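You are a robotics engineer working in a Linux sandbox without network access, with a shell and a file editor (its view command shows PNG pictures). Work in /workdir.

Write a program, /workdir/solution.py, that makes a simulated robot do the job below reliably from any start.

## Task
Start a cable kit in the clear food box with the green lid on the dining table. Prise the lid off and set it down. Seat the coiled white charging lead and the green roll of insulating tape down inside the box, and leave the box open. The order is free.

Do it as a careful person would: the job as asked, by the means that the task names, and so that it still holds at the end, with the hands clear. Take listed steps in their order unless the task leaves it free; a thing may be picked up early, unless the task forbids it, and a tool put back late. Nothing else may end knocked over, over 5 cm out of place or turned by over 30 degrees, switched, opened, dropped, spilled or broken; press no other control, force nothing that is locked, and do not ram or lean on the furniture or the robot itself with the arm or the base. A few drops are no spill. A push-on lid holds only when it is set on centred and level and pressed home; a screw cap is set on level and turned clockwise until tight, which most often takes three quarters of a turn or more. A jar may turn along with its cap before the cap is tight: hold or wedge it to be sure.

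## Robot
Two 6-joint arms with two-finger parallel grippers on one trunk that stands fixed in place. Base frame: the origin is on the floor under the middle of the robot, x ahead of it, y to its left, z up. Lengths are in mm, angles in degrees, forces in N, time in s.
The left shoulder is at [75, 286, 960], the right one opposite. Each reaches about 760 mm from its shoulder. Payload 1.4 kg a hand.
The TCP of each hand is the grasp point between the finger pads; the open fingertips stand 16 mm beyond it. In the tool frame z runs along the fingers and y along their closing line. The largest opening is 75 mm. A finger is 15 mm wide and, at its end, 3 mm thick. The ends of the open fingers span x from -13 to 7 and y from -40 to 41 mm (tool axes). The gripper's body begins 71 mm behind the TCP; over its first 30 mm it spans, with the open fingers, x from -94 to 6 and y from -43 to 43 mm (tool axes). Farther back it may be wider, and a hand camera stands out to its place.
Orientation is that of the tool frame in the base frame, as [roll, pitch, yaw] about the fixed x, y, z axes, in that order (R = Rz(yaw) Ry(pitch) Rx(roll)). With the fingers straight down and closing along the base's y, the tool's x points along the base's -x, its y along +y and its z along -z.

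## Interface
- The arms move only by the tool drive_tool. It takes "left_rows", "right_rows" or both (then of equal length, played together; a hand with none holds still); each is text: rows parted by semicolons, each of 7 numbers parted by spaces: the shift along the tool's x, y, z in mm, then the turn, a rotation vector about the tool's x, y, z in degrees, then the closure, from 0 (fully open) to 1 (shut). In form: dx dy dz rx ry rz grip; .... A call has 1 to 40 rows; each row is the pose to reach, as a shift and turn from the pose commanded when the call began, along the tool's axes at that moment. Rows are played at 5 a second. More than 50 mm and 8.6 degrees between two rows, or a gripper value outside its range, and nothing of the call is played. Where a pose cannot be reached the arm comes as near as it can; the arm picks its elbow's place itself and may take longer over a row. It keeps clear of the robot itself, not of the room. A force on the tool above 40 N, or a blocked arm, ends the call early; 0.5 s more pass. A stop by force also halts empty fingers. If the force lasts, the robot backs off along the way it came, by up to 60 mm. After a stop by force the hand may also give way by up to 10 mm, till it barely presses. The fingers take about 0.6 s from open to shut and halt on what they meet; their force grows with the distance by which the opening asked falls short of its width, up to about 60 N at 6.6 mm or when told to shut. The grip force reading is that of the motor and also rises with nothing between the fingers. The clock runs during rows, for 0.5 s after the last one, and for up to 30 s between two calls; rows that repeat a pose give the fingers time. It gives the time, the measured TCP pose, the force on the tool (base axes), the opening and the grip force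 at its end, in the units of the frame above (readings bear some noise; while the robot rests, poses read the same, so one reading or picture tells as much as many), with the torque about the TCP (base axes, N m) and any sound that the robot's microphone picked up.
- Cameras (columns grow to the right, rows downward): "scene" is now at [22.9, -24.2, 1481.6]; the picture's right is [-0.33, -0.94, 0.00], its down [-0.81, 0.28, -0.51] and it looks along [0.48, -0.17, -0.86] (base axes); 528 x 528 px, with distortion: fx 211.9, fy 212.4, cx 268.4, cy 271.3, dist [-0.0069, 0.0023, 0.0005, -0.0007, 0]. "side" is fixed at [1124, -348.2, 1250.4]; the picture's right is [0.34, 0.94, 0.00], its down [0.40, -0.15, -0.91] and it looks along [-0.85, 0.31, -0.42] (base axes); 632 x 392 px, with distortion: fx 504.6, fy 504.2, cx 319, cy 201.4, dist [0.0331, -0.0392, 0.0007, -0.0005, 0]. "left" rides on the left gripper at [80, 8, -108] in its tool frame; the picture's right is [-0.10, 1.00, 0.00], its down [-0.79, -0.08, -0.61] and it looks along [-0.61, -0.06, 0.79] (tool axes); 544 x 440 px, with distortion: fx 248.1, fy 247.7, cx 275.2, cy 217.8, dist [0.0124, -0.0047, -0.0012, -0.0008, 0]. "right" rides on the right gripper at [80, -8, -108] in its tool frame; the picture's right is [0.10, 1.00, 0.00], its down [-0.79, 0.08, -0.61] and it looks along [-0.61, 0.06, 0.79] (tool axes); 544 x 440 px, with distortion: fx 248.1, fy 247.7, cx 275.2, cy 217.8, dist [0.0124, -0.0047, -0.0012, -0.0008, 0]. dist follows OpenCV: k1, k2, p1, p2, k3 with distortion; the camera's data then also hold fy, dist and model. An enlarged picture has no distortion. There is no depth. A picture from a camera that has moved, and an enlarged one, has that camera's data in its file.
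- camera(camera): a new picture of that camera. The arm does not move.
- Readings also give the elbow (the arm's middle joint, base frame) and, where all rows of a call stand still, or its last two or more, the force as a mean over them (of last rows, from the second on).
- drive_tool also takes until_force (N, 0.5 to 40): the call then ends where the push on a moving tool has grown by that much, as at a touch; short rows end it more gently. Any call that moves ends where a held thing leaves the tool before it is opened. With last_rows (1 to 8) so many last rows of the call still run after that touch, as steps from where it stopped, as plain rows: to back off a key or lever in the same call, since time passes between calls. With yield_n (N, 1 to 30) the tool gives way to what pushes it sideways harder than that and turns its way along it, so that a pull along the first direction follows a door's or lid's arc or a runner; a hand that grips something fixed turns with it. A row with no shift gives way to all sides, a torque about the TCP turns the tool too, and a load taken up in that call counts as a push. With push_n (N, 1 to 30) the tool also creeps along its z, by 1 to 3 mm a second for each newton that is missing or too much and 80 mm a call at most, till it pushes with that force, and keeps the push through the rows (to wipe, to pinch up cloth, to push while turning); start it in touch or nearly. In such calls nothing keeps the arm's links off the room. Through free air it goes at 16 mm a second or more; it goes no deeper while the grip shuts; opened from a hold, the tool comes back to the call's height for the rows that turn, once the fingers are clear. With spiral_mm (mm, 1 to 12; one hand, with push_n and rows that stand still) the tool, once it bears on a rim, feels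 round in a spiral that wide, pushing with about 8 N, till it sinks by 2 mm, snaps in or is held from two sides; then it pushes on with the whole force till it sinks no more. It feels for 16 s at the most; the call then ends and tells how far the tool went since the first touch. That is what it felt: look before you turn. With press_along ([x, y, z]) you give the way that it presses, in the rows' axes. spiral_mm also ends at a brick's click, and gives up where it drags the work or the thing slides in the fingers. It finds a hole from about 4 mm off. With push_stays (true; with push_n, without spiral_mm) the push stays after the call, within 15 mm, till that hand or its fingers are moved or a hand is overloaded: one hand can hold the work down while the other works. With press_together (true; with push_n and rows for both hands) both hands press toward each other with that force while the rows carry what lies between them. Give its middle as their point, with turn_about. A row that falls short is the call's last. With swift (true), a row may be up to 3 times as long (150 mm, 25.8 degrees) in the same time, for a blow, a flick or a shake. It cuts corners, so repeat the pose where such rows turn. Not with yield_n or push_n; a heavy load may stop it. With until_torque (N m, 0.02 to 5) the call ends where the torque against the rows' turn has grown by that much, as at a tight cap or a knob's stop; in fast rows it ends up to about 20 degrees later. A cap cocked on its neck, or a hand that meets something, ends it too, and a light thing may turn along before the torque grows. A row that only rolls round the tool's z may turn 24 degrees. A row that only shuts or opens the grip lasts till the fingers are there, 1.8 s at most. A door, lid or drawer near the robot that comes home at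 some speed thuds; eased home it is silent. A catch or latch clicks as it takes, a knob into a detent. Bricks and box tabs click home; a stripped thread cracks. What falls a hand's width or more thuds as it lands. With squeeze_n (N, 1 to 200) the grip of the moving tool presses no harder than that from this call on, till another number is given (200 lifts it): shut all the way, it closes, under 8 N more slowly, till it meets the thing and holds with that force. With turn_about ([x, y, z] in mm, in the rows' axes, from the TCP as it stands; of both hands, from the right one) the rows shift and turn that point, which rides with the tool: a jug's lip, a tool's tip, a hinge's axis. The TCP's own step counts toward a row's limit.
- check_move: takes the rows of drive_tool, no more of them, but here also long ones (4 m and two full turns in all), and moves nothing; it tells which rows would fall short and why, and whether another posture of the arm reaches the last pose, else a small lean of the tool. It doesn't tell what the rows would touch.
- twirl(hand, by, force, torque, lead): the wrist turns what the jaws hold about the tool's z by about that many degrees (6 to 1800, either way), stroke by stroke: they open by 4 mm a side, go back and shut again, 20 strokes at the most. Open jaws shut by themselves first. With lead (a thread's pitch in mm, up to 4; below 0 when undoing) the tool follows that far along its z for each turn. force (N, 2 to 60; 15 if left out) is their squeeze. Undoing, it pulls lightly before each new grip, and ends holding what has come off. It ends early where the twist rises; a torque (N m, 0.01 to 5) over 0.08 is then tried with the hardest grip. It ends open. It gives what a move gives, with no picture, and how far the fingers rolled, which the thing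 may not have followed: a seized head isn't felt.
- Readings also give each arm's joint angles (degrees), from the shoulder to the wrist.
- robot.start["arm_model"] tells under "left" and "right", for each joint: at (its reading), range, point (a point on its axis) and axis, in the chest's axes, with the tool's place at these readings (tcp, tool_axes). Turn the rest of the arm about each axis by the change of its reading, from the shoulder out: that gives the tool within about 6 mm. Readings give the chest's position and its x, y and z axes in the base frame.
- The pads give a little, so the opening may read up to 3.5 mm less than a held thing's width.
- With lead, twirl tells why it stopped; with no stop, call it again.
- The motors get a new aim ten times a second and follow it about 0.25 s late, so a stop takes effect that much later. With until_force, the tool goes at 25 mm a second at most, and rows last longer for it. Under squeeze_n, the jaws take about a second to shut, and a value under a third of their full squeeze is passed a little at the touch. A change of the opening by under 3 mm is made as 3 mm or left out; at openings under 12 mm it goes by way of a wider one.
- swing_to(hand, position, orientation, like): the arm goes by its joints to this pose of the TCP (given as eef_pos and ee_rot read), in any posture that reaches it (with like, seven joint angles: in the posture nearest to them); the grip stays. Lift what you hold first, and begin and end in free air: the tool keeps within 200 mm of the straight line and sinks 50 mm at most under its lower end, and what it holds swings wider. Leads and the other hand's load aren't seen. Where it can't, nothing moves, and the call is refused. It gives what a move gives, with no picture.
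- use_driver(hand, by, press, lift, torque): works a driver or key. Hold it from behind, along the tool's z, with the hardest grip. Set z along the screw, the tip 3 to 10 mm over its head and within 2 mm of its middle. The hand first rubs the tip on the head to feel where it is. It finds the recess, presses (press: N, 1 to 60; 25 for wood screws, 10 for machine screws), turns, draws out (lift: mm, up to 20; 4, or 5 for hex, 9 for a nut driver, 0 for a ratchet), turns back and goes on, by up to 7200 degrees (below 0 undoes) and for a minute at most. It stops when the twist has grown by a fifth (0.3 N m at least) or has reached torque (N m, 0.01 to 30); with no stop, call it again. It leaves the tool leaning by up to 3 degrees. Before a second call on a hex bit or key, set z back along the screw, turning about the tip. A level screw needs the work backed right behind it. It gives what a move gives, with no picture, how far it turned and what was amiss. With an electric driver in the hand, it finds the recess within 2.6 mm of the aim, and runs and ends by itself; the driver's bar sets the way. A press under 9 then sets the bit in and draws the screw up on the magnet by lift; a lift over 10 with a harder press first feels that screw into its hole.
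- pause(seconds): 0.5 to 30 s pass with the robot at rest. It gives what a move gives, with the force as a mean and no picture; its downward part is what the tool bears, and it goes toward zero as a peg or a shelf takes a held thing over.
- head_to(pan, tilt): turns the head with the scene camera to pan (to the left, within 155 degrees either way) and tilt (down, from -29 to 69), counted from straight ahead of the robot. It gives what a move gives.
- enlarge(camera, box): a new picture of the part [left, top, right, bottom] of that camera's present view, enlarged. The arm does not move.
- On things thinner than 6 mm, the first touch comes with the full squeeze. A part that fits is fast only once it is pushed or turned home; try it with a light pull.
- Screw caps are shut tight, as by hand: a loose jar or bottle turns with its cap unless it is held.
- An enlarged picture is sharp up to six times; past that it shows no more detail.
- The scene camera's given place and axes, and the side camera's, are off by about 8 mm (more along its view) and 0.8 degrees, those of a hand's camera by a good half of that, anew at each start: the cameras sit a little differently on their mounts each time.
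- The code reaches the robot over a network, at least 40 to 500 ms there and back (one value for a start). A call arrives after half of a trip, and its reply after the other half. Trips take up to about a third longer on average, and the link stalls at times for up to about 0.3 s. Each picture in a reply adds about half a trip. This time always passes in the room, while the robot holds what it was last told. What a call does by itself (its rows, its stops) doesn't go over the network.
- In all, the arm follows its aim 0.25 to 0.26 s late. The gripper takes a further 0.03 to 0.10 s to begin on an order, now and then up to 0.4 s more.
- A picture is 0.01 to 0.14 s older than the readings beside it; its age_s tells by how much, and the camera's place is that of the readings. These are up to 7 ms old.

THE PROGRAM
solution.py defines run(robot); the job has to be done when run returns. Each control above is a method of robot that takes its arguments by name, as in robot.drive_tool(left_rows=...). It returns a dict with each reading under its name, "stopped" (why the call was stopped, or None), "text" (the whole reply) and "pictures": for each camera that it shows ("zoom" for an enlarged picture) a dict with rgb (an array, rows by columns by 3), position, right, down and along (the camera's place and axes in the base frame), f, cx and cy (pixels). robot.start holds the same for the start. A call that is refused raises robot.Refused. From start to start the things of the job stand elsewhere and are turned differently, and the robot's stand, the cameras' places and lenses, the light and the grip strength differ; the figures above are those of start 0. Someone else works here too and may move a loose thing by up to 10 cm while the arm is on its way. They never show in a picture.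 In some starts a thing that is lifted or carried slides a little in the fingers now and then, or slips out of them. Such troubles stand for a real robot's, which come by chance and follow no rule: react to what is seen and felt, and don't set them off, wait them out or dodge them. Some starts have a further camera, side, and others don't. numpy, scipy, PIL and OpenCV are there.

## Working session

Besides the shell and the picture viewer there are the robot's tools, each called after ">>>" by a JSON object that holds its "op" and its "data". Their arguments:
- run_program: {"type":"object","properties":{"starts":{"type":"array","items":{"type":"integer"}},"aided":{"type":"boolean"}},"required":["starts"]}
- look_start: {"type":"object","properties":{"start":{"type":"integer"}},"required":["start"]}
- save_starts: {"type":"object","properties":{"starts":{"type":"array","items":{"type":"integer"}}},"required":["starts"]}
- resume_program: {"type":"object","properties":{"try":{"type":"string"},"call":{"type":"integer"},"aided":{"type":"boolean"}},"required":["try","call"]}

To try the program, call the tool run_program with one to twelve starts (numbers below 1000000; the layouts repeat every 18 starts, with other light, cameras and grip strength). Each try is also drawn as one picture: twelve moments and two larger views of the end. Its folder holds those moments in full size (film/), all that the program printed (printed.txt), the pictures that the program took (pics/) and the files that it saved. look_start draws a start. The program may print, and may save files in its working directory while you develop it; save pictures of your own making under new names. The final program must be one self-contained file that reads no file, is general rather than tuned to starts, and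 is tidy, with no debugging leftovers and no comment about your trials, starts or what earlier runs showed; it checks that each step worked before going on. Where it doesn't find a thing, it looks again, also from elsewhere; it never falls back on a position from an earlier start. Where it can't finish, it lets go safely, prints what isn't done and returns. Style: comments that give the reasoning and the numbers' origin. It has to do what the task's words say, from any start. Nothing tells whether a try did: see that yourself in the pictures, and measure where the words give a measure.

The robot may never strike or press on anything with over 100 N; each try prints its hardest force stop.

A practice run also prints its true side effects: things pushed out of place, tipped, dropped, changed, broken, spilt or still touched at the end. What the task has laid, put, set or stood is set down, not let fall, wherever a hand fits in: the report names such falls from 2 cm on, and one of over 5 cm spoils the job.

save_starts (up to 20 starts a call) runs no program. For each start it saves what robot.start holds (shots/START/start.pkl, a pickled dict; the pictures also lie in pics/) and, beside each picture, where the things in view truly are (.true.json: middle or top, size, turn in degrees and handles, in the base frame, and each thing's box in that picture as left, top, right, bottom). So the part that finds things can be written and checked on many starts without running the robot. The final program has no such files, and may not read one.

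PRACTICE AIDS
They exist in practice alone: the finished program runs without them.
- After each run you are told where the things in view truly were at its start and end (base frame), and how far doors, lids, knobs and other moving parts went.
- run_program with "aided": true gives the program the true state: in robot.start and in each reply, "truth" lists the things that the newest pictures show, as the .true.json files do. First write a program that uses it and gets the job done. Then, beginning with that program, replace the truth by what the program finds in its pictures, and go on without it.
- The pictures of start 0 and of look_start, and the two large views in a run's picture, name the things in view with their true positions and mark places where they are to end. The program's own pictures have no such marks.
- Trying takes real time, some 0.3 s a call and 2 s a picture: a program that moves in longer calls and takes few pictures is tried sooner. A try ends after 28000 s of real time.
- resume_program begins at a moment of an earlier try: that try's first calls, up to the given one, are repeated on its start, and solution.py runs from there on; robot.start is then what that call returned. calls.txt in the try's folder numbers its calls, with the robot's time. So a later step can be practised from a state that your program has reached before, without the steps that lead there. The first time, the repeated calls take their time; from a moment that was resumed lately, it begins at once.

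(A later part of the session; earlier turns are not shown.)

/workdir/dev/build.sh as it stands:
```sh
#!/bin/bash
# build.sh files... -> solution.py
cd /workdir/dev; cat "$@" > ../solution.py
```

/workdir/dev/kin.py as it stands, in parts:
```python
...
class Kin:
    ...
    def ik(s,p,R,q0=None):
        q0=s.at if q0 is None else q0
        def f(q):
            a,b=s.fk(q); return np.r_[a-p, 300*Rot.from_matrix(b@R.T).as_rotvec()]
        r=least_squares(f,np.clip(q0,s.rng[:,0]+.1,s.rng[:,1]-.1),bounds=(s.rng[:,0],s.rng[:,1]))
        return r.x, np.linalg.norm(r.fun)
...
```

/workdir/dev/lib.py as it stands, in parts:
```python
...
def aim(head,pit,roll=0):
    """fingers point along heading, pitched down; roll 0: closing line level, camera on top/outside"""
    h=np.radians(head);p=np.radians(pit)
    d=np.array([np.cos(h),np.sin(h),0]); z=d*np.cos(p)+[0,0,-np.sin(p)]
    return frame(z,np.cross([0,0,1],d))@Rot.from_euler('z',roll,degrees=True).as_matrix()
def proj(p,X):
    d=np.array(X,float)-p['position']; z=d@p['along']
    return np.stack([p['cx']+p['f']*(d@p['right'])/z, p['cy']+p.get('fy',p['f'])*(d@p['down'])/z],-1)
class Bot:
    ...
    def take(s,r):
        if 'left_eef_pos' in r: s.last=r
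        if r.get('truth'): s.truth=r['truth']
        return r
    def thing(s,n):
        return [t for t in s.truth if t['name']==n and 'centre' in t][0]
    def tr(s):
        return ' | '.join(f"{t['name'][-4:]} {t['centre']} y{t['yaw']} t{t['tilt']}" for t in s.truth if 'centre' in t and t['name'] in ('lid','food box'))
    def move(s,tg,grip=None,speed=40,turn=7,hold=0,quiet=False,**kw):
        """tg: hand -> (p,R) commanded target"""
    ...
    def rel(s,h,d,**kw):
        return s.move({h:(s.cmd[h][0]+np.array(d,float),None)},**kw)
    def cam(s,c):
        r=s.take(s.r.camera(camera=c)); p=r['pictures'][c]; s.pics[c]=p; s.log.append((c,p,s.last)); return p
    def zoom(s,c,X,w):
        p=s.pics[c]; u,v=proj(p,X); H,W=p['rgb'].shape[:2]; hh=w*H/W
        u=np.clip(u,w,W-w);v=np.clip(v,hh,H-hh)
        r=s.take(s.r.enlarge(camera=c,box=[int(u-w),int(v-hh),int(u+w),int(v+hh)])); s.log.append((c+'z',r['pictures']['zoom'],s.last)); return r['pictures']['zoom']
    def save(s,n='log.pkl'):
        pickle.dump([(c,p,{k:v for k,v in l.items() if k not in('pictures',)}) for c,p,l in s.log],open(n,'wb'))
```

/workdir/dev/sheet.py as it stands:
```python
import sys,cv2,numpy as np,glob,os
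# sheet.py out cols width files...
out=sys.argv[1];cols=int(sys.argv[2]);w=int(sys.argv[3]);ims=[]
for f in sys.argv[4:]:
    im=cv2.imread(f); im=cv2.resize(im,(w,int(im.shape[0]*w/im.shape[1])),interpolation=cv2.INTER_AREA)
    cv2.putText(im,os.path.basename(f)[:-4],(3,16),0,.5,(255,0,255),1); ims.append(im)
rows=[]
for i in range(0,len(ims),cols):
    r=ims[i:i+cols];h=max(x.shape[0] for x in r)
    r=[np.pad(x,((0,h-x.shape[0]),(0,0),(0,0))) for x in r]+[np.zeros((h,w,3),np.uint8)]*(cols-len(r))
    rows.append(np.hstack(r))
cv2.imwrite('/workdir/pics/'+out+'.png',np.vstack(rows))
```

View /workdir/pics/s.png

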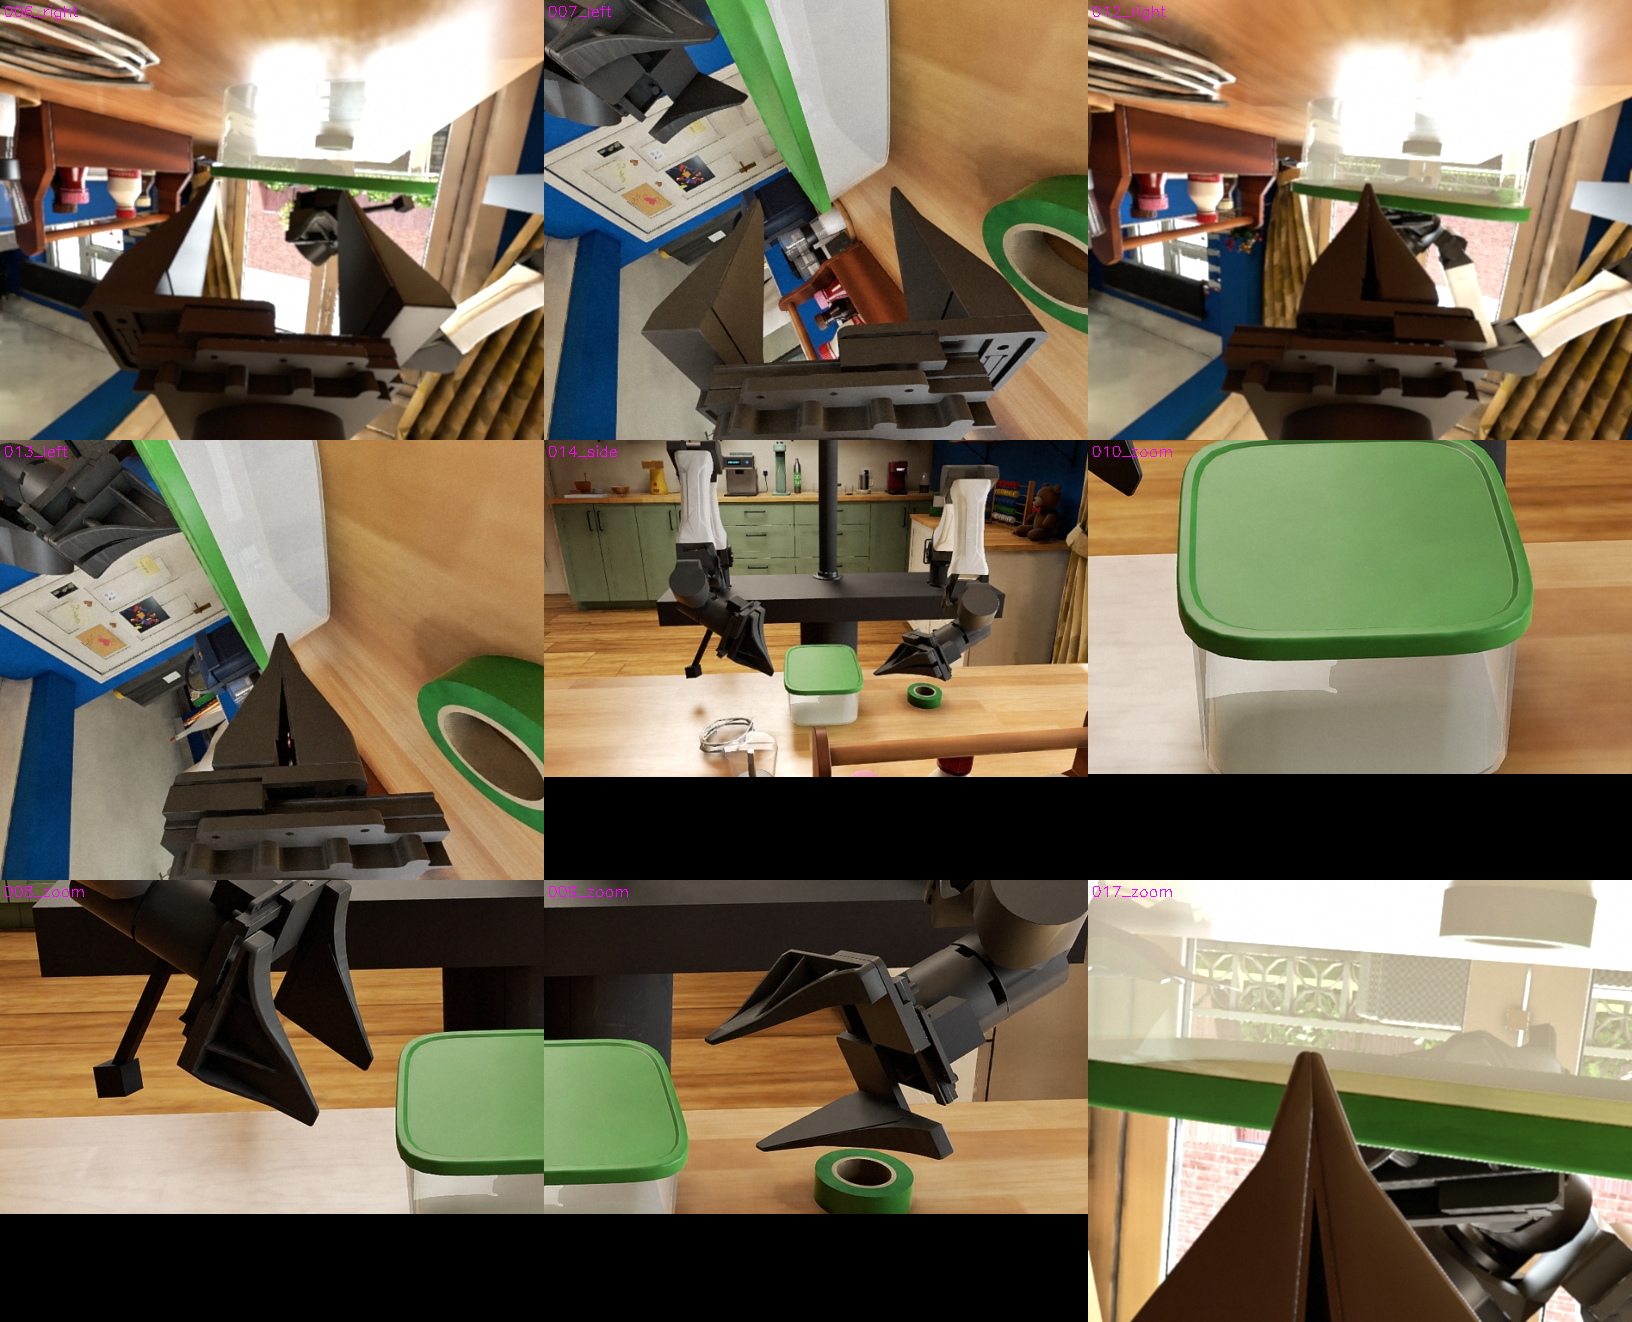

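```bash
cd /workdir/dev; python3 - <<'E'
import re
s=open('lib.py').read()
s=s.replace("""if 'centre' in t and t['name'] in ('lid','food box'))""","""if 'centre' in t and t['name'] in ('lid','food box') and t['centre'][0]<780)""")
s=s.replace("""return [t for t in s.truth if t['name']==n and 'centre' in t][0]""","""return [t for t in s.truth if t['name']==n and 'centre' in t and t['centre'][0]<780][0]""")
open('lib.py','w').write(s)
E
cat > e2.py <<'E'
def run(robot):
    b=Bot(robot)
    L=np.array(b.thing('lid')['centre']);C=np.array(b.thing('coiled charging lead')['centre']);T=np.array(b.thing('insulating tape')['centre'])
    D=aim(0,90)
    b.move({'right':(C+[20,0,120],D),'left':(T+[20,0,120],D)},hold=2)
    b.cam('right');b.zoom('right',C,85); b.cam('left');b.zoom('left',T,85)
    b.move({'right':([C[0],-300,1000],D),'left':(L+[0,0,190],aim(0,85))},hold=2)
    b.cam('left');b.zoom('left',L,140)
    b.move({'left':(L+[60,0,150],aim(0,85))},hold=2)
    b.cam('left');b.zoom('left',L,160)
    b.move({'left':(L+[0,20,150],aim(-80,80))},hold=2)
    b.cam('left');b.zoom('left',L,160)
    b.move({'left':(L+[0,330,150],aim(-45,70))},hold=2)
    b.cam('scene');b.zoom('scene',L,44)
    b.zoom('scene',C,44)
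    b.zoom('side',L+[0,0,-30],80)
    b.save()
E
./build.sh lib.py e2.py
```

```text
(no output)
```

>>> {"op": "run_program", "data": {"starts": [0], "aided": true}}

```text
start 0: the program ran to its end; ended at 15 s after 19 calls; force stops 0; side effects: none; picture: runs/004_start0/film.png
truly, at the start (base frame, mm): food box middle [530.0, -50.0, 795.0], turned 0.0 degrees; coiled charging lead middle [524.0, -319.0, 771.0], turned -144.0 degrees; insulating tape middle [530.0, 107.0, 769.0], turned -125.0 degrees; lid middle [530.0, -50.0, 828.0], turned 0.0 degrees
truly, at the end (base frame, mm): food box middle [530.0, -50.0, 795.0], turned 0.0 degrees; coiled charging lead middle [524.0, -319.0, 771.0], turned -144.0 degrees; insulating tape middle [530.0, 107.0, 769.0], turned -125.0 degrees; lid middle [530.0, -50.0, 828.0], turned 0.0 degrees; salt mill top middle [853.0, -144.0, 881.0], turned to 0.0 degrees (shut 0.0, open 360.0); salt mill middle [853.0, -144.0, 810.0], turned -90.0 degrees
truly, parts that move: salt mill top turns from 0 (shut) to 360 (open) degrees: 0 at the start, 0 to 0 on the way, 0 at the end
[2] r at [ 461.9 -265.5  936.2] err [-82.1  53.5  45.2] [-0.2 -0.6 -0.2] F [-10.3, -0.5, -2.6] gap 75.0 0.1    box [530.0, -50.0, 795.0] y0.0 t0 | lid [530.0, -50.0, 828.0] y0.0 t0
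[2] l at [442.   91.1 940.2] err [-108.   -15.9   51.2] [-0.3 -0.8 -0.1] F [2.4, -2.2, 0.4] gap 75.0 0.0    box [530.0, -50.0, 795.0] y0.0 t0 | lid [530.0, -50.0, 828.0] y0.0 t0
[7] r at [ 458.9 -264.4  951.6] err [-65.1  35.6 -48.4] [-0.3 -0.2 -0. ] F [-8.8, -0.6, -2.8] gap 75.0 0.1    box [530.0, -50.0, 795.0] y0.0 t0 | lid [530.0, -50.0, 828.0] y0.0 t0
[7] l at [441.5  89.9 940.2] err [-88.5 139.9 -77.8] [-0.3  4.1 -0.1] F [1.4, -0.4, 1.1] gap 75.0 0.0    box [530.0, -50.0, 795.0] y0.0 t0 | lid [530.0, -50.0, 828.0] y0.0 t0
[10] l at [450.9  87.6 932.5] err [-139.1  137.6  -45.5] [-0.5  3.8 -0. ] F [-7.2, 3.3, -2.1] gap 75.0 0.1    box [530.0, -50.0, 795.0] y0.0 t0 | lid [530.0, -50.0, 828.0] y0.0 t0
[13] l at [394.5 111.  930.6] err [-135.5  141.   -47.4] [0.2 4.5 0.5] F [4.6, -2.6, 1.1] gap 75.0 0.0    box [530.0, -50.0, 795.0] y0.0 t0 | lid [530.0, -50.0, 828.0] y0.0 t0
[16] l at [392.1 419.3 932.2] err [-137.9  139.3  -45.8] [-0.1  4.   0.1] F [-3.1, -2.2, -0.5] gap 75.0 0.1    box [530.0, -50.0, 795.0] y0.0 t0 | lid [530.0, -50.0, 828.0] y0.0 t0
```

```bash
cd /workdir/dev; cat ../runs/004_start0/calls.txt | head -3; cat > reach.py <<'E'
from kin import *
from lib import aim
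np.set_printoptions(precision=0,suppress=True,linewidth=150)
st=pickle.load(open('../shots/0/start.pkl','rb'))
k=Kin(st,'right')
print('max pitch, radial pointing; r from the base axis')
print('z   ',list(range(300,750,50)))
for z in (770,800,830,860,900,950,1000,1050):
    row=[]
    for r in range(300,750,50):
        best=None
        for p in range(100,20,-2):
            q,e=k.ik(np.array([60+r,-300,z]),aim(0,p),np.array([0,40,80,40,90,0]))
            if e<1: best=p;break
        row.append(best)
    print(z,row)
print(k.ik(np.array([461.9,-265.5,936.2]),aim(0,90)))
E
python3 reach.py
```

```text
1 1.9 s drive_tool
2 2.1 s camera
3 2.4 s enlarge
max pitch, radial pointing; r from the base axis
z    [300, 350, 400, 450, 500, 550, 600, 650, 700]
770 [100, 100, 100, 100, 86, 76, 64, 52, 36]
800 [100, 100, 100, 98, 86, 74, 62, 50, 36]
830 [100, 100, 100, 96, 84, 72, 62, 50, 36]
860 [100, 100, 100, 94, 82, 72, 60, 48, 36]
900 [100, 100, 98, 90, 80, 68, 56, 46, 34]
950 [100, 98, 92, 84, 74, 64, 52, 42, 30]
1000 [94, 90, 84, 78, 68, 58, 48, 36, 26]
1050 [84, 80, 76, 70, 60, 52, 42, 32, None]
(array([ 4., 42., 58., 81., 90.,  4.]), np.float64(1.892718111623422e-11))
```

```bash
cd /workdir/runs/004_start0; ls pics | grep png | tr '\n' ' '; python3 ../../dev/sheet.py s 3 500 pics/003_right.png pics/004_zoom.png pics/006_zoom.png  pics/008_left.png pics/018_zoom.png pics/020_zoom.png 2>&1 | tail -1
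```

```text
000_left.png 000_right.png 000_scene.png 000_side.png 002_right.png 003_zoom.png 004_left.png 005_zoom.png 007_left.png 008_zoom.png 011_left.png 012_zoom.png 014_left.png 015_zoom.png 018_scene.png 019_zoom.png 020_zoom.png 021_zoom.png AttributeError: 'NoneType' object has no attribute 'shape'
```

View /workdir/pics/s.png

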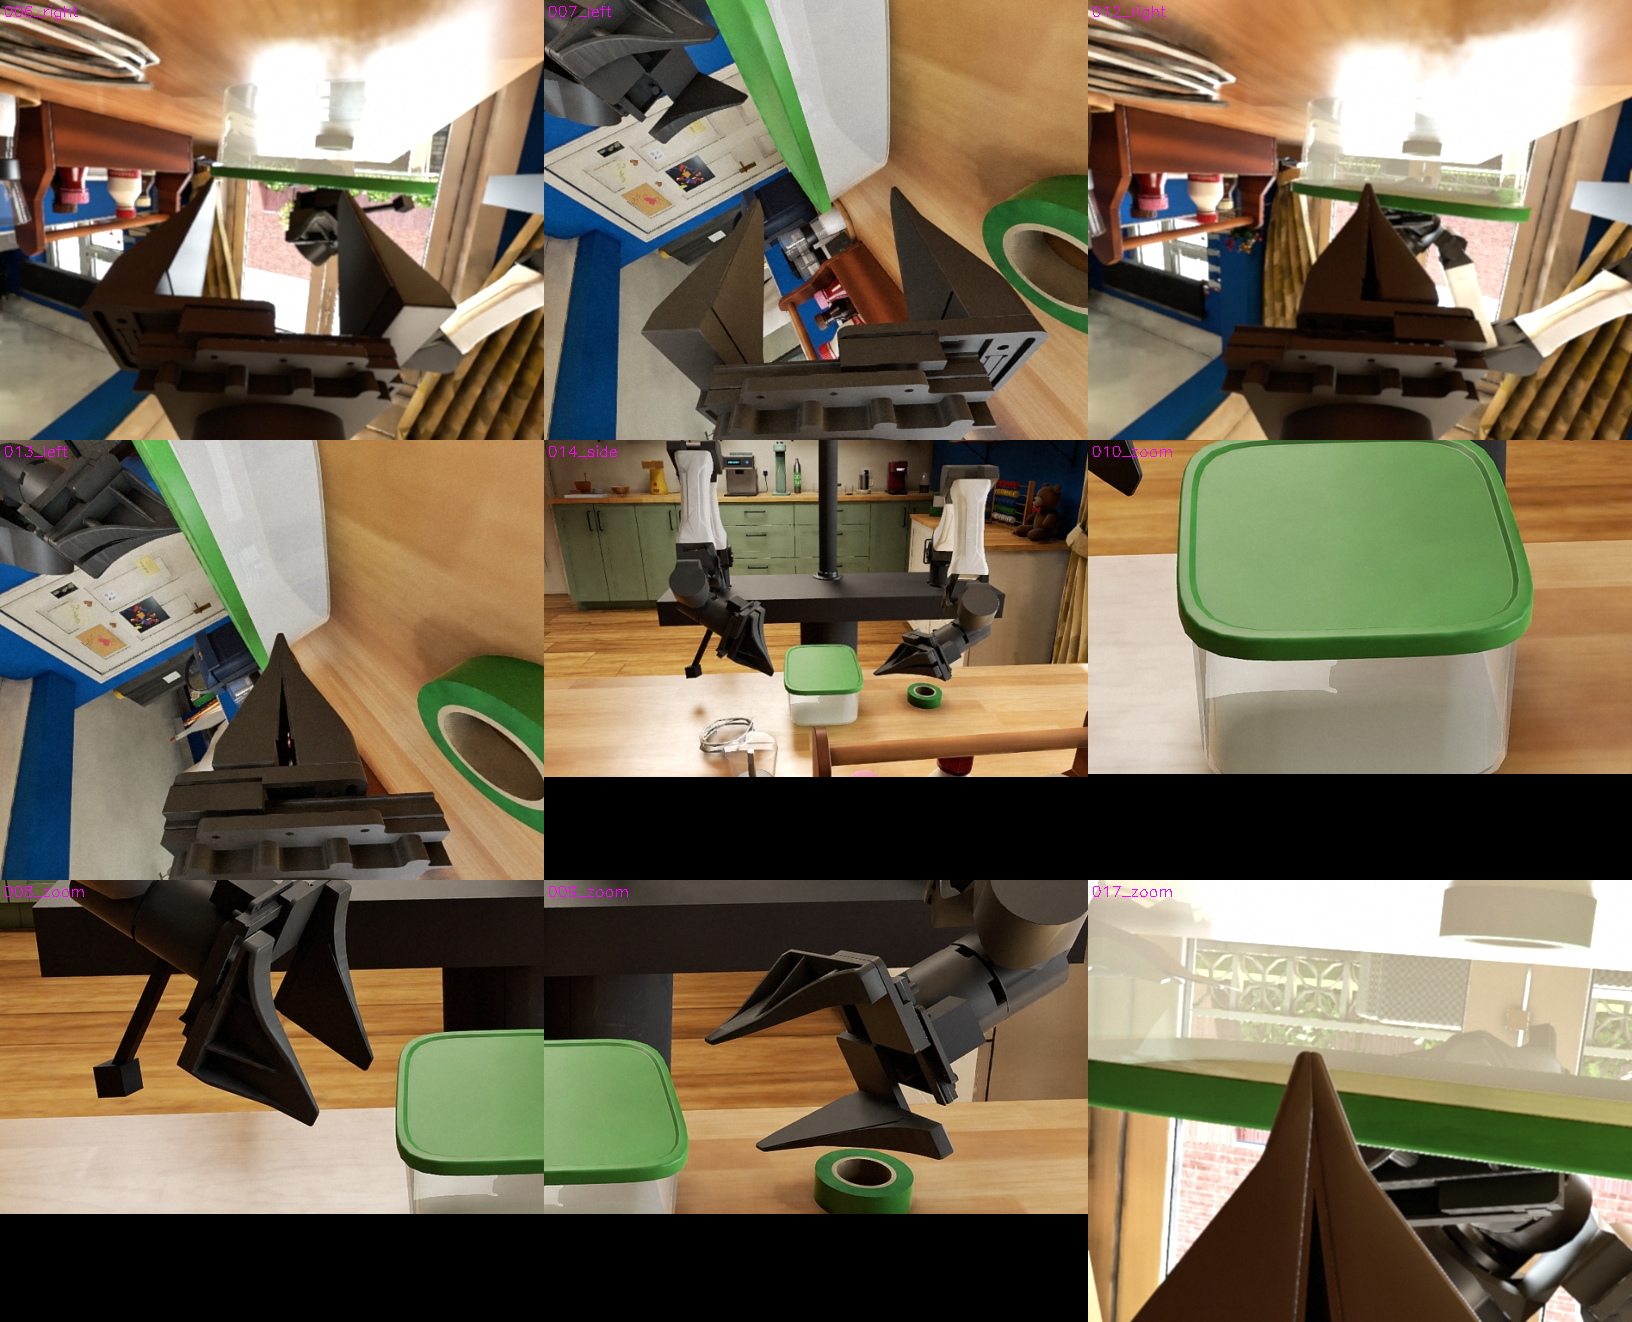

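```bash
cd /workdir/runs/004_start0; python3 ../../dev/sheet.py s 3 480 pics/002_right.png pics/003_zoom.png pics/005_zoom.png  pics/019_zoom.png pics/020_zoom.png pics/021_zoom.png
```

```text
(no output)
```

View /workdir/pics/s.png

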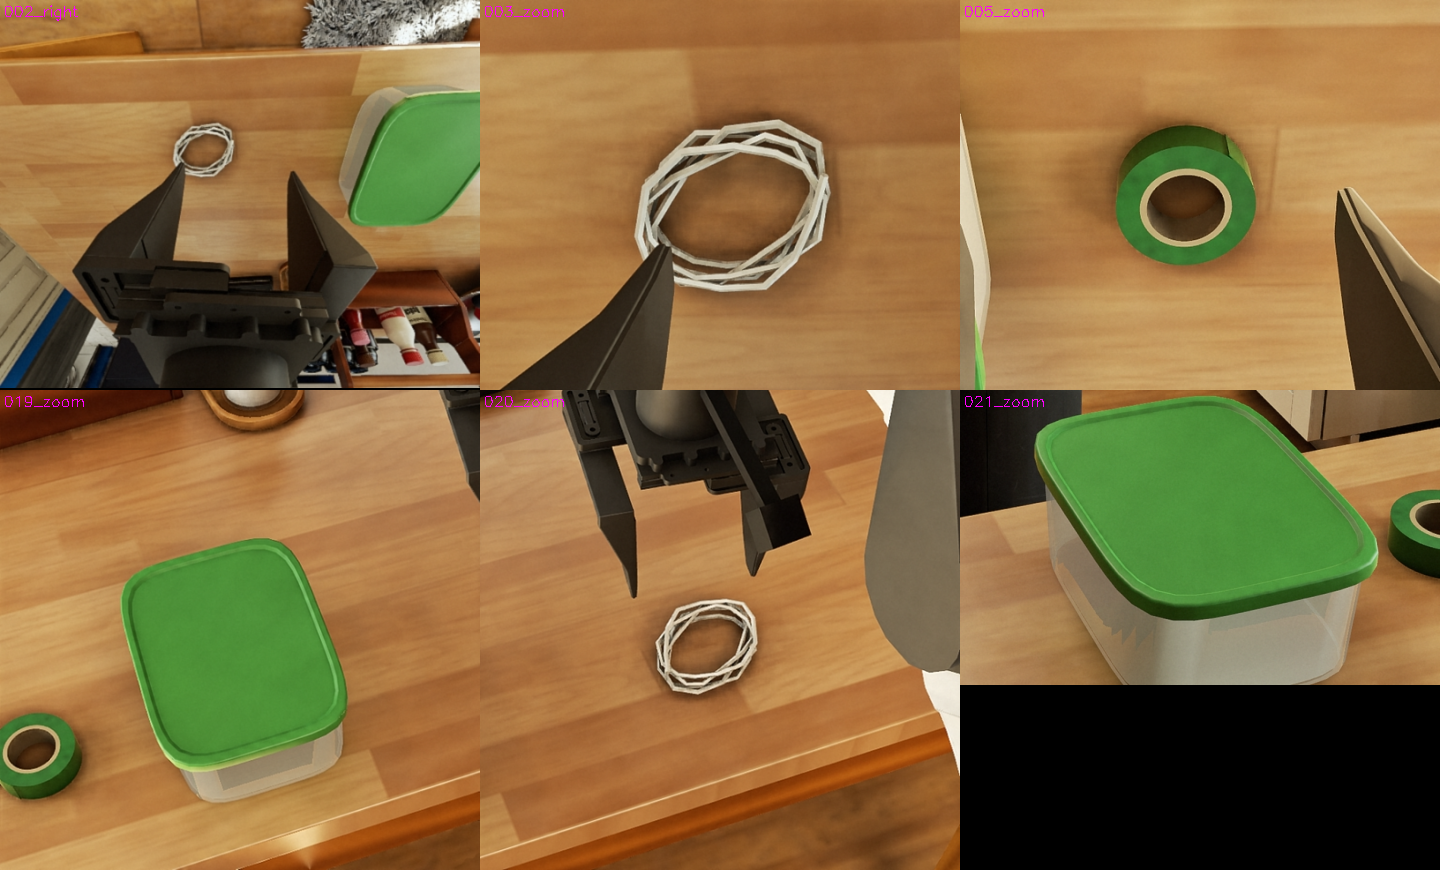

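```bash
cd /workdir/dev; cat > rect.py <<'E'
from lib import *
def rectify(p,c,z,half,res):
    n=int(2*half/res); g=(np.arange(n)-n/2+.5)*res
    X,Y=np.meshgrid(c[0]-g,c[1]-g,indexing='ij')
    uv=proj(p,np.dstack([X,Y,np.full_like(X,z)])).astype(np.float32)
    return cv2.remap(p['rgb'],uv[...,0],uv[...,1],cv2.INTER_LINEAR)
if __name__=='__main__':
    log=pickle.load(open('../runs/004_start0/log.pkl','rb'))
    for i,(c,p,l) in enumerate(log): print(i,c,end='; ')
    ims=[]
    for i,c,z,half in [(11,(530,-50),833,120),(12,(524,-319),771,60),(11,(530,107),779,60)]:
        res=half/240
        im=rectify(log[i][1],c,z,half,res)[...,::-1].copy()
        for k in range(-half,half+1,20 if half>100 else 10):
            q=int(240+k/res); im[q:q+1,::3]=255; im[::3,q:q+1]=255
        ims.append(im)
    cv2.imwrite('../pics/s.png',np.hstack(ims))
E
python3 rect.py
```

```text
0 right; 1 rightz; 2 left; 3 leftz; 4 left; 5 leftz; 6 left; 7 leftz; 8 left; 9 leftz; 10 scene; 11 scenez; 12 scenez; 13 sidez; 
```

View /workdir/pics/s.png

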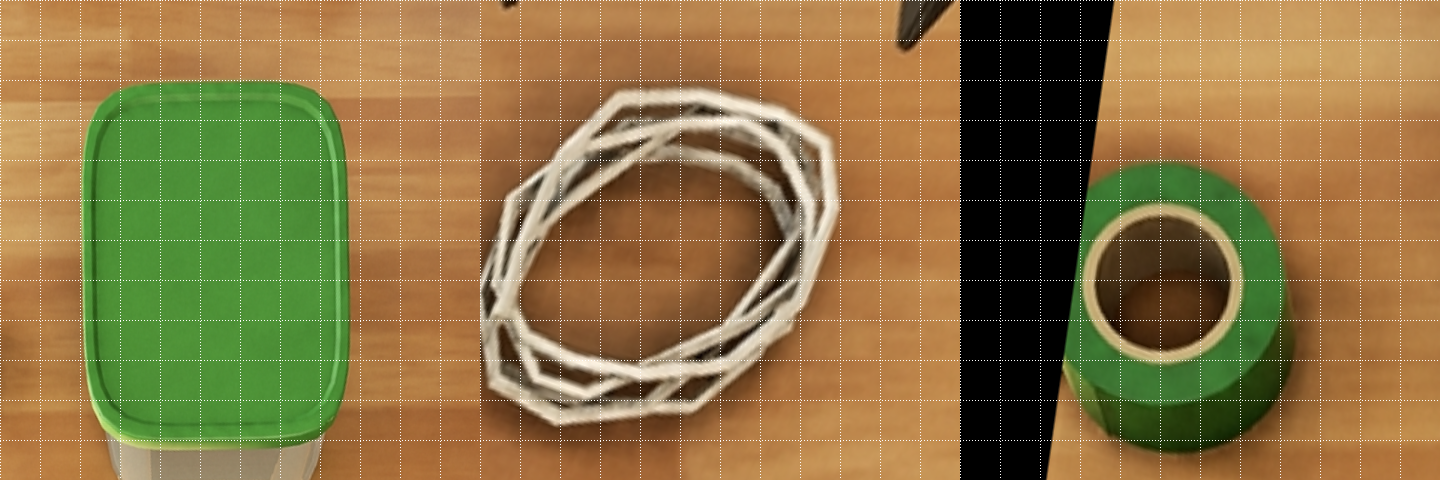

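```bash
cd /workdir/dev; cat > vis.py <<'E'
from scipy.optimize import least_squares
from scipy import ndimage as ndi
from scipy.spatial import ConvexHull
def axes(p): return np.c_[p['right'],p['down'],p['along']]
def ortho(M):
    u,_,vt=np.linalg.svd(M); return u@vt
def normalised(p,uv):
    K=np.array([[p['f'],0,p['cx']],[0,p.get('fy',p['f']),p['cy']],[0,0,1]])
    d=np.array(p['dist'],float) if 'dist' in p else None
    return cv2.undistortPoints(np.asarray(uv,np.float64).reshape(-1,1,2),K,d).reshape(-1,2)
def greenness(rgb):
    f=cv2.GaussianBlur(rgb.astype(np.float32),(0,0),0.7)
    return (f[...,1]-np.maximum(f[...,0],f[...,2]))/(f[...,1]+25)
def green_blobs(rgb,thr=0.07,amin=30):
    m=(greenness(rgb)>thr).astype(np.uint8)
    m=cv2.morphologyEx(m,cv2.MORPH_OPEN,np.ones((3,3),np.uint8))
    n,lab,st,cen=cv2.connectedComponentsWithStats(m)
    return [(lab==i) for i in np.argsort(-st[:,4]) if i and st[i,4]>=amin]
def edge_points(rgb,mask,step=2):
    cs,_=cv2.findContours(mask.astype(np.uint8),cv2.RETR_EXTERNAL,cv2.CHAIN_APPROX_NONE)
    c=max(cs,key=len)[:,0].astype(float)
    sm=ndi.gaussian_filter1d(c,2.5,axis=0,mode='wrap'); t=np.roll(sm,-1,0)-np.roll(sm,1,0)
    t/=np.linalg.norm(t,axis=1)[:,None]+1e-9; n=np.c_[-t[:,1],t[:,0]]
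    c,n=c[::step],n[::step]
    H,W=mask.shape
    ok=(c[:,0]>5)&(c[:,1]>5)&(c[:,0]<W-6)&(c[:,1]<H-6); c,n=c[ok],n[ok]
    s=np.arange(-3.5,4.6,.5); P=c[:,None]+s[None,:,None]*n[:,None]
    f=rgb.astype(np.float32)
    col=np.stack([ndi.map_coordinates(f[...,k],[P[...,1],P[...,0]],order=1,mode='nearest') for k in range(3)],-1)
    a,b=col[:,:3].mean(1),col[:,-3:].mean(1); d=b-a
    u=np.clip(((col-a[:,None])*d[:,None]).sum(-1)/((d*d).sum(-1)[:,None]+1e-6),0,1)
    off=s[-1]+.25-u.sum(1)*.5
    return c+off[:,None]*n, b
def lid_ring(a,b,n,m=96):
    t=np.arange(m)*2*np.pi/m; c,s=np.cos(t),np.sin(t)
    r=(np.abs(c)**n+np.abs(s)**n)**(-1/n)
    return np.c_[a*r*c,b*r*s]
def outline_distance(model_xy,pts):
    h=ConvexHull(model_xy).equations
    return (pts@h[:,:2].T+h[:,2]).max(1)
E
cat > fitshape.py <<'E'
exec(open('lib.py').read()); exec(open('vis.py').read())
data=[]
for run,L,ids in [('004_start0',[530,-50,833],[0,4,6,8,11,13]),('003_start8',[480,-50,833],[0,1,2,3,6,7,8])]:
    log=pickle.load(open(f'../runs/{run}/log.pkl','rb'))
    for i in ids:
        c,p,l=log[i]; m=green_blobs(p['rgb'])[0]; e,out=edge_points(p['rgb'],m)
        ok=out.max(1)>90
        data.append((c,p,np.array(L),normalised(p,e[ok]),e[ok]))
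def model(sh):
    a,b,n,h,ch=sh
    r=lid_ring(a,b,n); r2=lid_ring(a-ch,b-ch,n)
    return np.r_[np.c_[r2,np.zeros(len(r))],np.c_[r,np.full(len(r),-ch)],np.c_[r,np.full(len(r),-h)]]
def res1(M,d,x):
    c,p,L,pts,_=d
    R=Rot.from_rotvec(np.radians(x[3:])).as_matrix()@ortho(axes(p))
    q=(M+L-p['position']-x[:3])@R
    return outline_distance(q[:,:2]/np.maximum(q[:,2:],5),pts)*p['f']
def res(x):
    M=model(x[:5]); o=[]
    for k,d in enumerate(data):
        y=x[5+6*k:11+6*k]; o+= [res1(M,d,y), y/(np.array([8,8,8,.8,.8,.8]) if d[0][0]=='s' else np.array([8,8,8,4,4,4]))*.5]
    return np.concatenate(o)
x0=np.r_[91,67,6,10,1.5,np.zeros(6*len(data))]
for sc in (10,2,.7):
    r=least_squares(res,x0,loss='cauchy',f_scale=sc,diff_step=None,max_nfev=25); x0=r.x
np.set_printoptions(precision=2)
print(x0[:5])
for k,d in enumerate(data):
    e=res1(model(x0[:5]),d,x0[5+6*k:11+6*k]); print(d[0],x0[5+6*k:11+6*k],len(e),np.median(abs(e)).round(2),(abs(e)<1).mean().round(2))
E
time python3 fitshape.py
```

```text
[92.13 67.73  4.94  8.31  0.99]
right [-14.18  18.06   9.94  -0.17  -1.    -7.81] 185 0.15 0.98
left [ -0.85 -11.08  -2.87   1.39  -0.79   5.46] 174 0.24 0.82
left [ -2.35 -13.46  -1.56   1.54  -0.84   5.37] 188 0.25 0.82
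left [-11.89  -4.84  -4.4    1.14  -0.28   5.12] 74 0.13 1.0
scenez [-9.   -1.97  3.85 -0.26 -0.85 -0.73] 375 0.18 0.86
sidez [-2.45  9.67 -5.25  0.37  0.11  0.47] 423 0.1 0.97
right [-3.99 -1.85  6.13 -1.63  0.64 -0.86] 190 0.21 0.65
left [-1.44  0.94 -3.59  0.87  4.3   0.68] 167 0.11 1.0
right [-13.41   0.17   6.98  -2.85   1.07  -4.41] 225 0.21 0.75
left [ 9.68 -0.16  4.49  0.83  5.18 -0.15] 174 0.11 0.99
sidez [-3.88  4.82  0.49 -0.42 -0.44 -0.26] 388 0.17 0.97
right [-1.08 -2.25 18.49 -5.5  -5.66 -1.48] 127 2.82 0.21
left [ -8.18  11.79  49.18 -16.5   -3.25 -41.56] 250 8.41 0.11
real	0m17.707s
user	0m23.088s
sys	0m0.267s
```

```bash
cd /workdir/dev; cat > fitscale.py <<'E'
exec(open('lib.py').read()); exec(open('vis.py').read())
import json,glob
def model(sh):
    a,b,n,h,ch=sh
    r=lid_ring(a,b,n); r2=lid_ring(a-ch,b-ch,n)
    return np.r_[np.c_[r2,np.zeros(len(r))],np.c_[r,np.full(len(r),-ch)],np.c_[r,np.full(len(r),-h)]]
np.set_printoptions(precision=2)
for cam in ('scene','side'):
  out=[]
  for i in range(18):
    st=pickle.load(open(f'../shots/{i}/start.pkl','rb')); p=st['pictures'][cam]
    L=np.array([t for t in json.load(open(f'../shots/{i}/pics/000_scene.true.json'))['things'] if t['name']=='lid'][0]['centre'])+[0,0,5]
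    u,v=proj(p,L); ms=[m for m in green_blobs(p['rgb']) if m.sum()>500 and np.linalg.norm(np.argwhere(m).mean(0)-[v,u])<30]
    if not ms: continue
    e,o=edge_points(p['rgb'],ms[0],1); pts=normalised(p,e[o.max(1)>70])
    def res(x):
        M=model([x[0],x[1],x[2],x[3],1]); q=(M+L-p['position']-[x[4],x[5],0])@ortho(axes(p))
        return np.r_[outline_distance(q[:,:2]/q[:,2:],pts)*p['f'],(x[3]-9)*.3]
    x=np.array([92,68,5,9,0,0.])
    for sc in (5,.5): x=least_squares(res,x,loss='cauchy',f_scale=sc).x
    out.append(x)
  out=np.array(out); print(cam,len(out),np.median(out,0),out.std(0))
E
python3 fitscale.py
```

```text
<string>:36: RuntimeWarning: divide by zero encountered in power
<string>:37: RuntimeWarning: invalid value encountered in multiply
/workdir/dev/fitscale.py:17: RuntimeWarning: invalid value encountered in matmul
  M=model([x[0],x[1],x[2],x[3],1]); q=(M+L-p['position']-[x[4],x[5],0])@ortho(axes(p))
Traceback (most recent call last):
  File "/workdir/dev/fitscale.py", line 20, in <module>
    for sc in (5,.5): x=least_squares(res,x,loss='cauchy',f_scale=sc).x
                        ~~~~~~~~~~~~~^^^^^^^^^^^^^^^^^^^^^^^^^^^^^^^^
  File "/workdir/dev/fitscale.py", line 18, in res
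    return np.r_[outline_distance(q[:,:2]/q[:,2:],pts)*p['f'],(x[3]-9)*.3]
                 ~~~~~~~~~~~~~~~~^^^^^^^^^^^^^^^^^^^^^
  File "<string>", line 39, in outline_distance
  File "scipy/spatial/_qhull.pyx", line 2492, in scipy.spatial._qhull.ConvexHull.__init__
  File "scipy/spatial/_qhull.pyx", line 284, in scipy.spatial._qhull._Qhull.__init__
ValueError: Points cannot contain NaN
```

```bash
cd /workdir/dev; sed -i "s/f_scale=sc).x/f_scale=sc,bounds=([80,60,3,4,-60,-60],[100,80,9,14,60,60])).x/" fitscale.py; python3 fitscale.py
```

```text
scene 18 [91.96 67.6   4.56  9.13 -1.06 -4.77] [ 1.47  1.7   0.37  1.6  11.37  7.8 ]
side 18 [92.23 67.56  4.93  8.33 -1.85  0.19] [2.9  1.24 0.22 2.08 7.62 5.99]
```

```bash
cd /workdir/dev; cat >> vis.py <<'E'
_r=lid_ring(92.1,67.6,4.9,72); _r2=lid_ring(91.1,66.6,4.9,72)
LID=np.r_[np.c_[_r2,np.zeros(72)],np.c_[_r,np.full(72,-1.)],np.c_[_r,np.full(72,-8.5)]]
def rv(w): return Rot.from_rotvec(np.radians(w)).as_matrix()
def fit_lid(p,t0,R0,pivot,sp=8,sa=4,dbg=None):
    """lid pose (top centre) in the frame in which p's camera is read"""
    C=ortho(axes(p)); best=None
    P=[]
    q=(LID@R0.T+t0-p['position'])@C
    bl=green_blobs(p['rgb'],amin=150)
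    for m in bl[:4]:
        e,out=edge_points(p['rgb'],m); ok=out.max(1)>75
        if ok.sum()>5: P.append(e[ok])
    e=np.concatenate(P); pts=normalised(p,e)
    def pose(x):
        Q=rv(x[3:]); return pivot+Q@(t0-pivot)+x[:3], Q@R0
    def dist(x):
        t,R=pose(x); q=(LID@R.T+t-p['position'])@C
        q=q[q[:,2]>8]
        return outline_distance(q[:,:2]/q[:,2:],pts)*248
    def res(x): return np.r_[dist(x)*.5,x[:3]/sp,x[3:]/sa]
    def loss(sc):
        def f(z):
            r=np.array([z,np.ones_like(z),np.zeros_like(z)]); u=z[:-6]/sc**2
            r[0,:-6]=sc**2*np.log1p(u); r[1,:-6]=1/(1+u); r[2,:-6]=-1/(1+u)**2/sc**2
            return r
        return f
    x=np.zeros(6)
    for sc in (8,3,1,.3): x=least_squares(res,x,loss=loss(sc),max_nfev=20).x
    d=dist(x); t,R=pose(x)
    if dbg:
        im=p['rgb'][...,::-1].copy()
        for (u,v),dd in zip(e,d): cv2.circle(im,(int(u),int(v)),1,(255,0,0) if abs(dd)<1 else (0,0,255),-1)
        cv2.imwrite(dbg,im)
    return t,R,(abs(d)<1).sum(),len(d),x
E
cat > tips.py <<'E'
exec(open('lib.py').read()); exec(open('vis.py').read())
ims=[]
for i in (0,1,2,4,5,7):
    st=pickle.load(open(f'../shots/{i}/start.pkl','rb'))
    row=[]
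    for h in ('left','right'):
        p=st['pictures'][h]; P=np.array(st[h+'_eef_pos']); R=Rot.from_euler('xyz',st[h+'_ee_rot'],degrees=True).as_matrix()
        if i==0: print(h,(p['position']-P)@R,(R.T@axes(p)).round(3).tolist())
        for s in (-1,1):
            u,v=proj(p,P+R@[0,s*39,16]); 
            if i==0: print(u,v)
            c=cv2.resize(p['rgb'][int(v)-20:int(v)+20,int(u)-20:int(u)+20,::-1],None,fx=4,fy=4,interpolation=cv2.INTER_CUBIC)
            cv2.circle(c,(int((u-int(u)+20.5)*4),int((v-int(v)+20.5)*4)),3,(255,0,255),-1); row.append(c)
    ims.append(np.hstack(row))
cv2.imwrite('../pics/s.png',np.hstack([np.vstack(ims[:3]),np.vstack(ims[3:])]))
E
python3 tips.py
```

```text
left [  79.2    8.1 -108.6] [[-0.099, -0.787, -0.609], [0.995, -0.079, -0.06], [-0.001, -0.612, 0.791]]
210.30411112068134 201.01540183954032
341.0716669686383 189.88492945683936
right [  79.6   -7.6 -108.3] [[0.096, -0.787, -0.61], [0.995, 0.075, 0.06], [-0.001, -0.613, 0.79]]
208.2450732636882 190.65459182749413
339.1018547187204 201.1979632212299
```

View /workdir/pics/s.png

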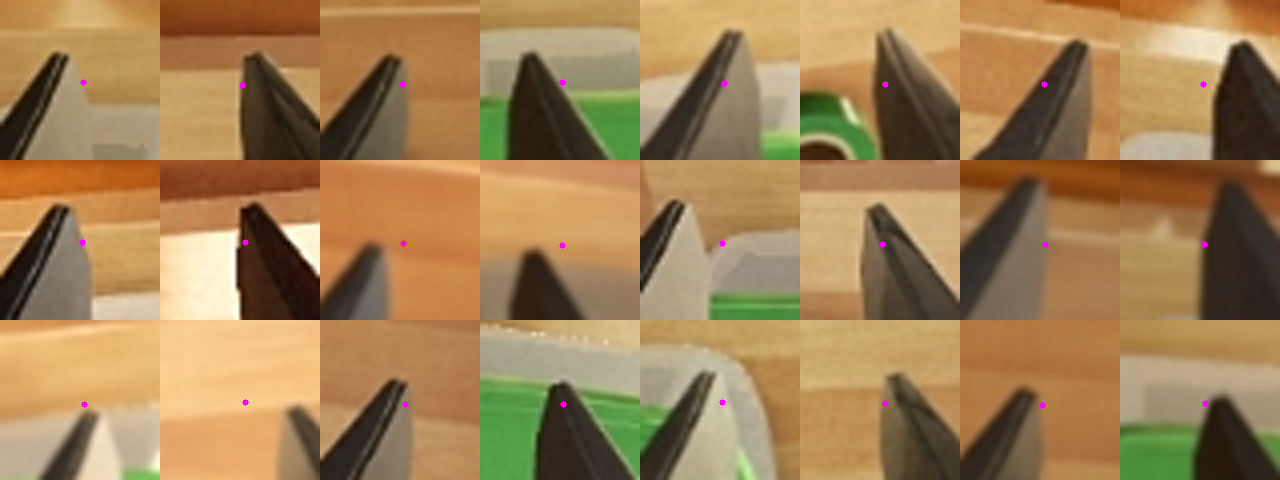

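```bash
cd /workdir/dev; cat > cal.py <<'E'
TIP=np.array([4.,39.,16.])
def tool_cam(b,h,p):
    P,R=b.pose(h); return (p['position']-P)@R, R.T@ortho(axes(p))
def apexes(po,pc,guess):
    a=cv2.GaussianBlur(po['rgb'].astype(np.float32),(0,0),1); c=cv2.GaussianBlur(pc['rgb'].astype(np.float32),(0,0),1)
    d=np.linalg.norm(a-c,axis=2); k=po['f']/248
    m=cv2.morphologyEx((d>35).astype(np.uint8),cv2.MORPH_OPEN,np.ones((3,3),np.uint8))
    out=[]
    for u,v in guess:
        u0,u1,v0,v1=int(max(u-22*k,0)),int(u+22*k),int(max(v-25*k,0)),int(v+25*k)
        n,lab,st,_=cv2.connectedComponentsWithStats(m[v0:v1,u0:u1])
        i=1+np.argmax(st[1:,4]); ys,xs=np.nonzero(lab==i)
        top=ys.min(); s=ys<top+2*k
        out.append([u0+xs[s].mean(),v0+top])
    return np.array(out)
def calibrate(b,hands=('left','right')):
    box=[170,120,380,290]; b.mount={}
    po={h:b.take(b.r.enlarge(camera=h,box=box))['pictures']['zoom'] for h in hands}
    b.move({h:b.cmd[h] for h in hands},grip={h:1 for h in hands},quiet=True,hold=3,squeeze_n=10)
    for h in hands:
        pc=b.take(b.r.enlarge(camera=h,box=box))['pictures']['zoom']
        t,C=tool_cam(b,h,pc); X=np.array([TIP*[1,-1,1],TIP*[1,0,1],TIP])
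        def pix(d):
            q=(X-t-d)@C; return q[:,:2]/q[:,2:]*pc['f']+[pc['cx'],pc['cy']]
        uv=apexes(po[h],pc,pix(np.zeros(3)))
        r=least_squares(lambda d:(pix(d)-uv).ravel(),np.zeros(3))
        b.mount[h]=r.x; print('mount',h,r.x,r.fun)
def look(b,h,zoom=None):
    p=dict(b.cam(h)); p['position']=p['position']+b.pose(h)[1]@b.mount[h]; return p
def see_lid(b,h,**kw):
    p=look(b,h); t0,R0=b.lid[h]
    t,R,n,N,x=fit_lid(p,t0,R0,b.pose(h)[0],dbg=f'fit_{b.r._n}.png',**kw); b.lid[h]=(t,R)
    P,Q=b.pose(h)
    print('  lid',h,n,N,x,'tool in lid',(P-t)@R,'z',(R.T@Q[:,2]*100).round(),'y',(R.T@Q[:,1]*100).round())
def goto(b,tg,fix=1,**kw):
    """tg: hand->(p,R) in the lid frame"""
    W={h:(b.lid[h][0]+b.lid[h][1]@np.array(p,float),b.lid[h][1]@R) for h,(p,R) in tg.items()}
    for k in range(1+fix):
        T={}
        for h,(p,R) in W.items():
            pm,Rm=b.pose(h); T[h]=(b.cmd[h][0]+p-pm, R@Rm.T@b.cmd[h][1]) if k or fix==0 else (p,R)
        r=b.move(T,quiet=k<fix,**kw)
    return r
def init(robot):
    b=Bot(robot); L=np.array(b.thing('lid')['centre'])+[0,0,5]
    b.lid={h:(L,np.eye(3)) for h in ('left','right')}
    return b,L
def sidez(b,X,w=70):
    return b.zoom('side',X,w)
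E
cat > e3.py <<'E'
def run(robot):
    b,L=init(robot)
    calibrate(b)
    h='left'; R=aim(-60,12,-85)
    goto(b,{h:([-40,150,80],aim(-50,40,-40))},fix=0,grip={h:.6}); see_lid(b,h)
    goto(b,{h:([-20,110,20],R)}); see_lid(b,h)
    # lower fingertip
    lo=R@np.array([0,-15,16]); lo=lo if lo[2]<(R@np.array([0,15,16]))[2] else R@np.array([0,15,16])
    goto(b,{h:(np.array([0,80,-14])-lo,R)}); see_lid(b,h)
    goto(b,{h:(np.array([0,72,-14])-lo,R)}); see_lid(b,h)
    goto(b,{h:(np.array([0,62,-14])-lo,R)},speed=4); see_lid(b,h)
    b.zoom(h,b.pose(h)[0],60)
    for i in range(8):
        b.rel(h,[0,-.5,4],speed=2)
        if i in (3,7): b.cam(h); b.zoom(h,b.pose(h)[0],60); sidez(b,L+[0,30,-20],90)
    b.save()
E
./build.sh lib.py vis.py cal.py e3.py
```

```text
(no output)
```

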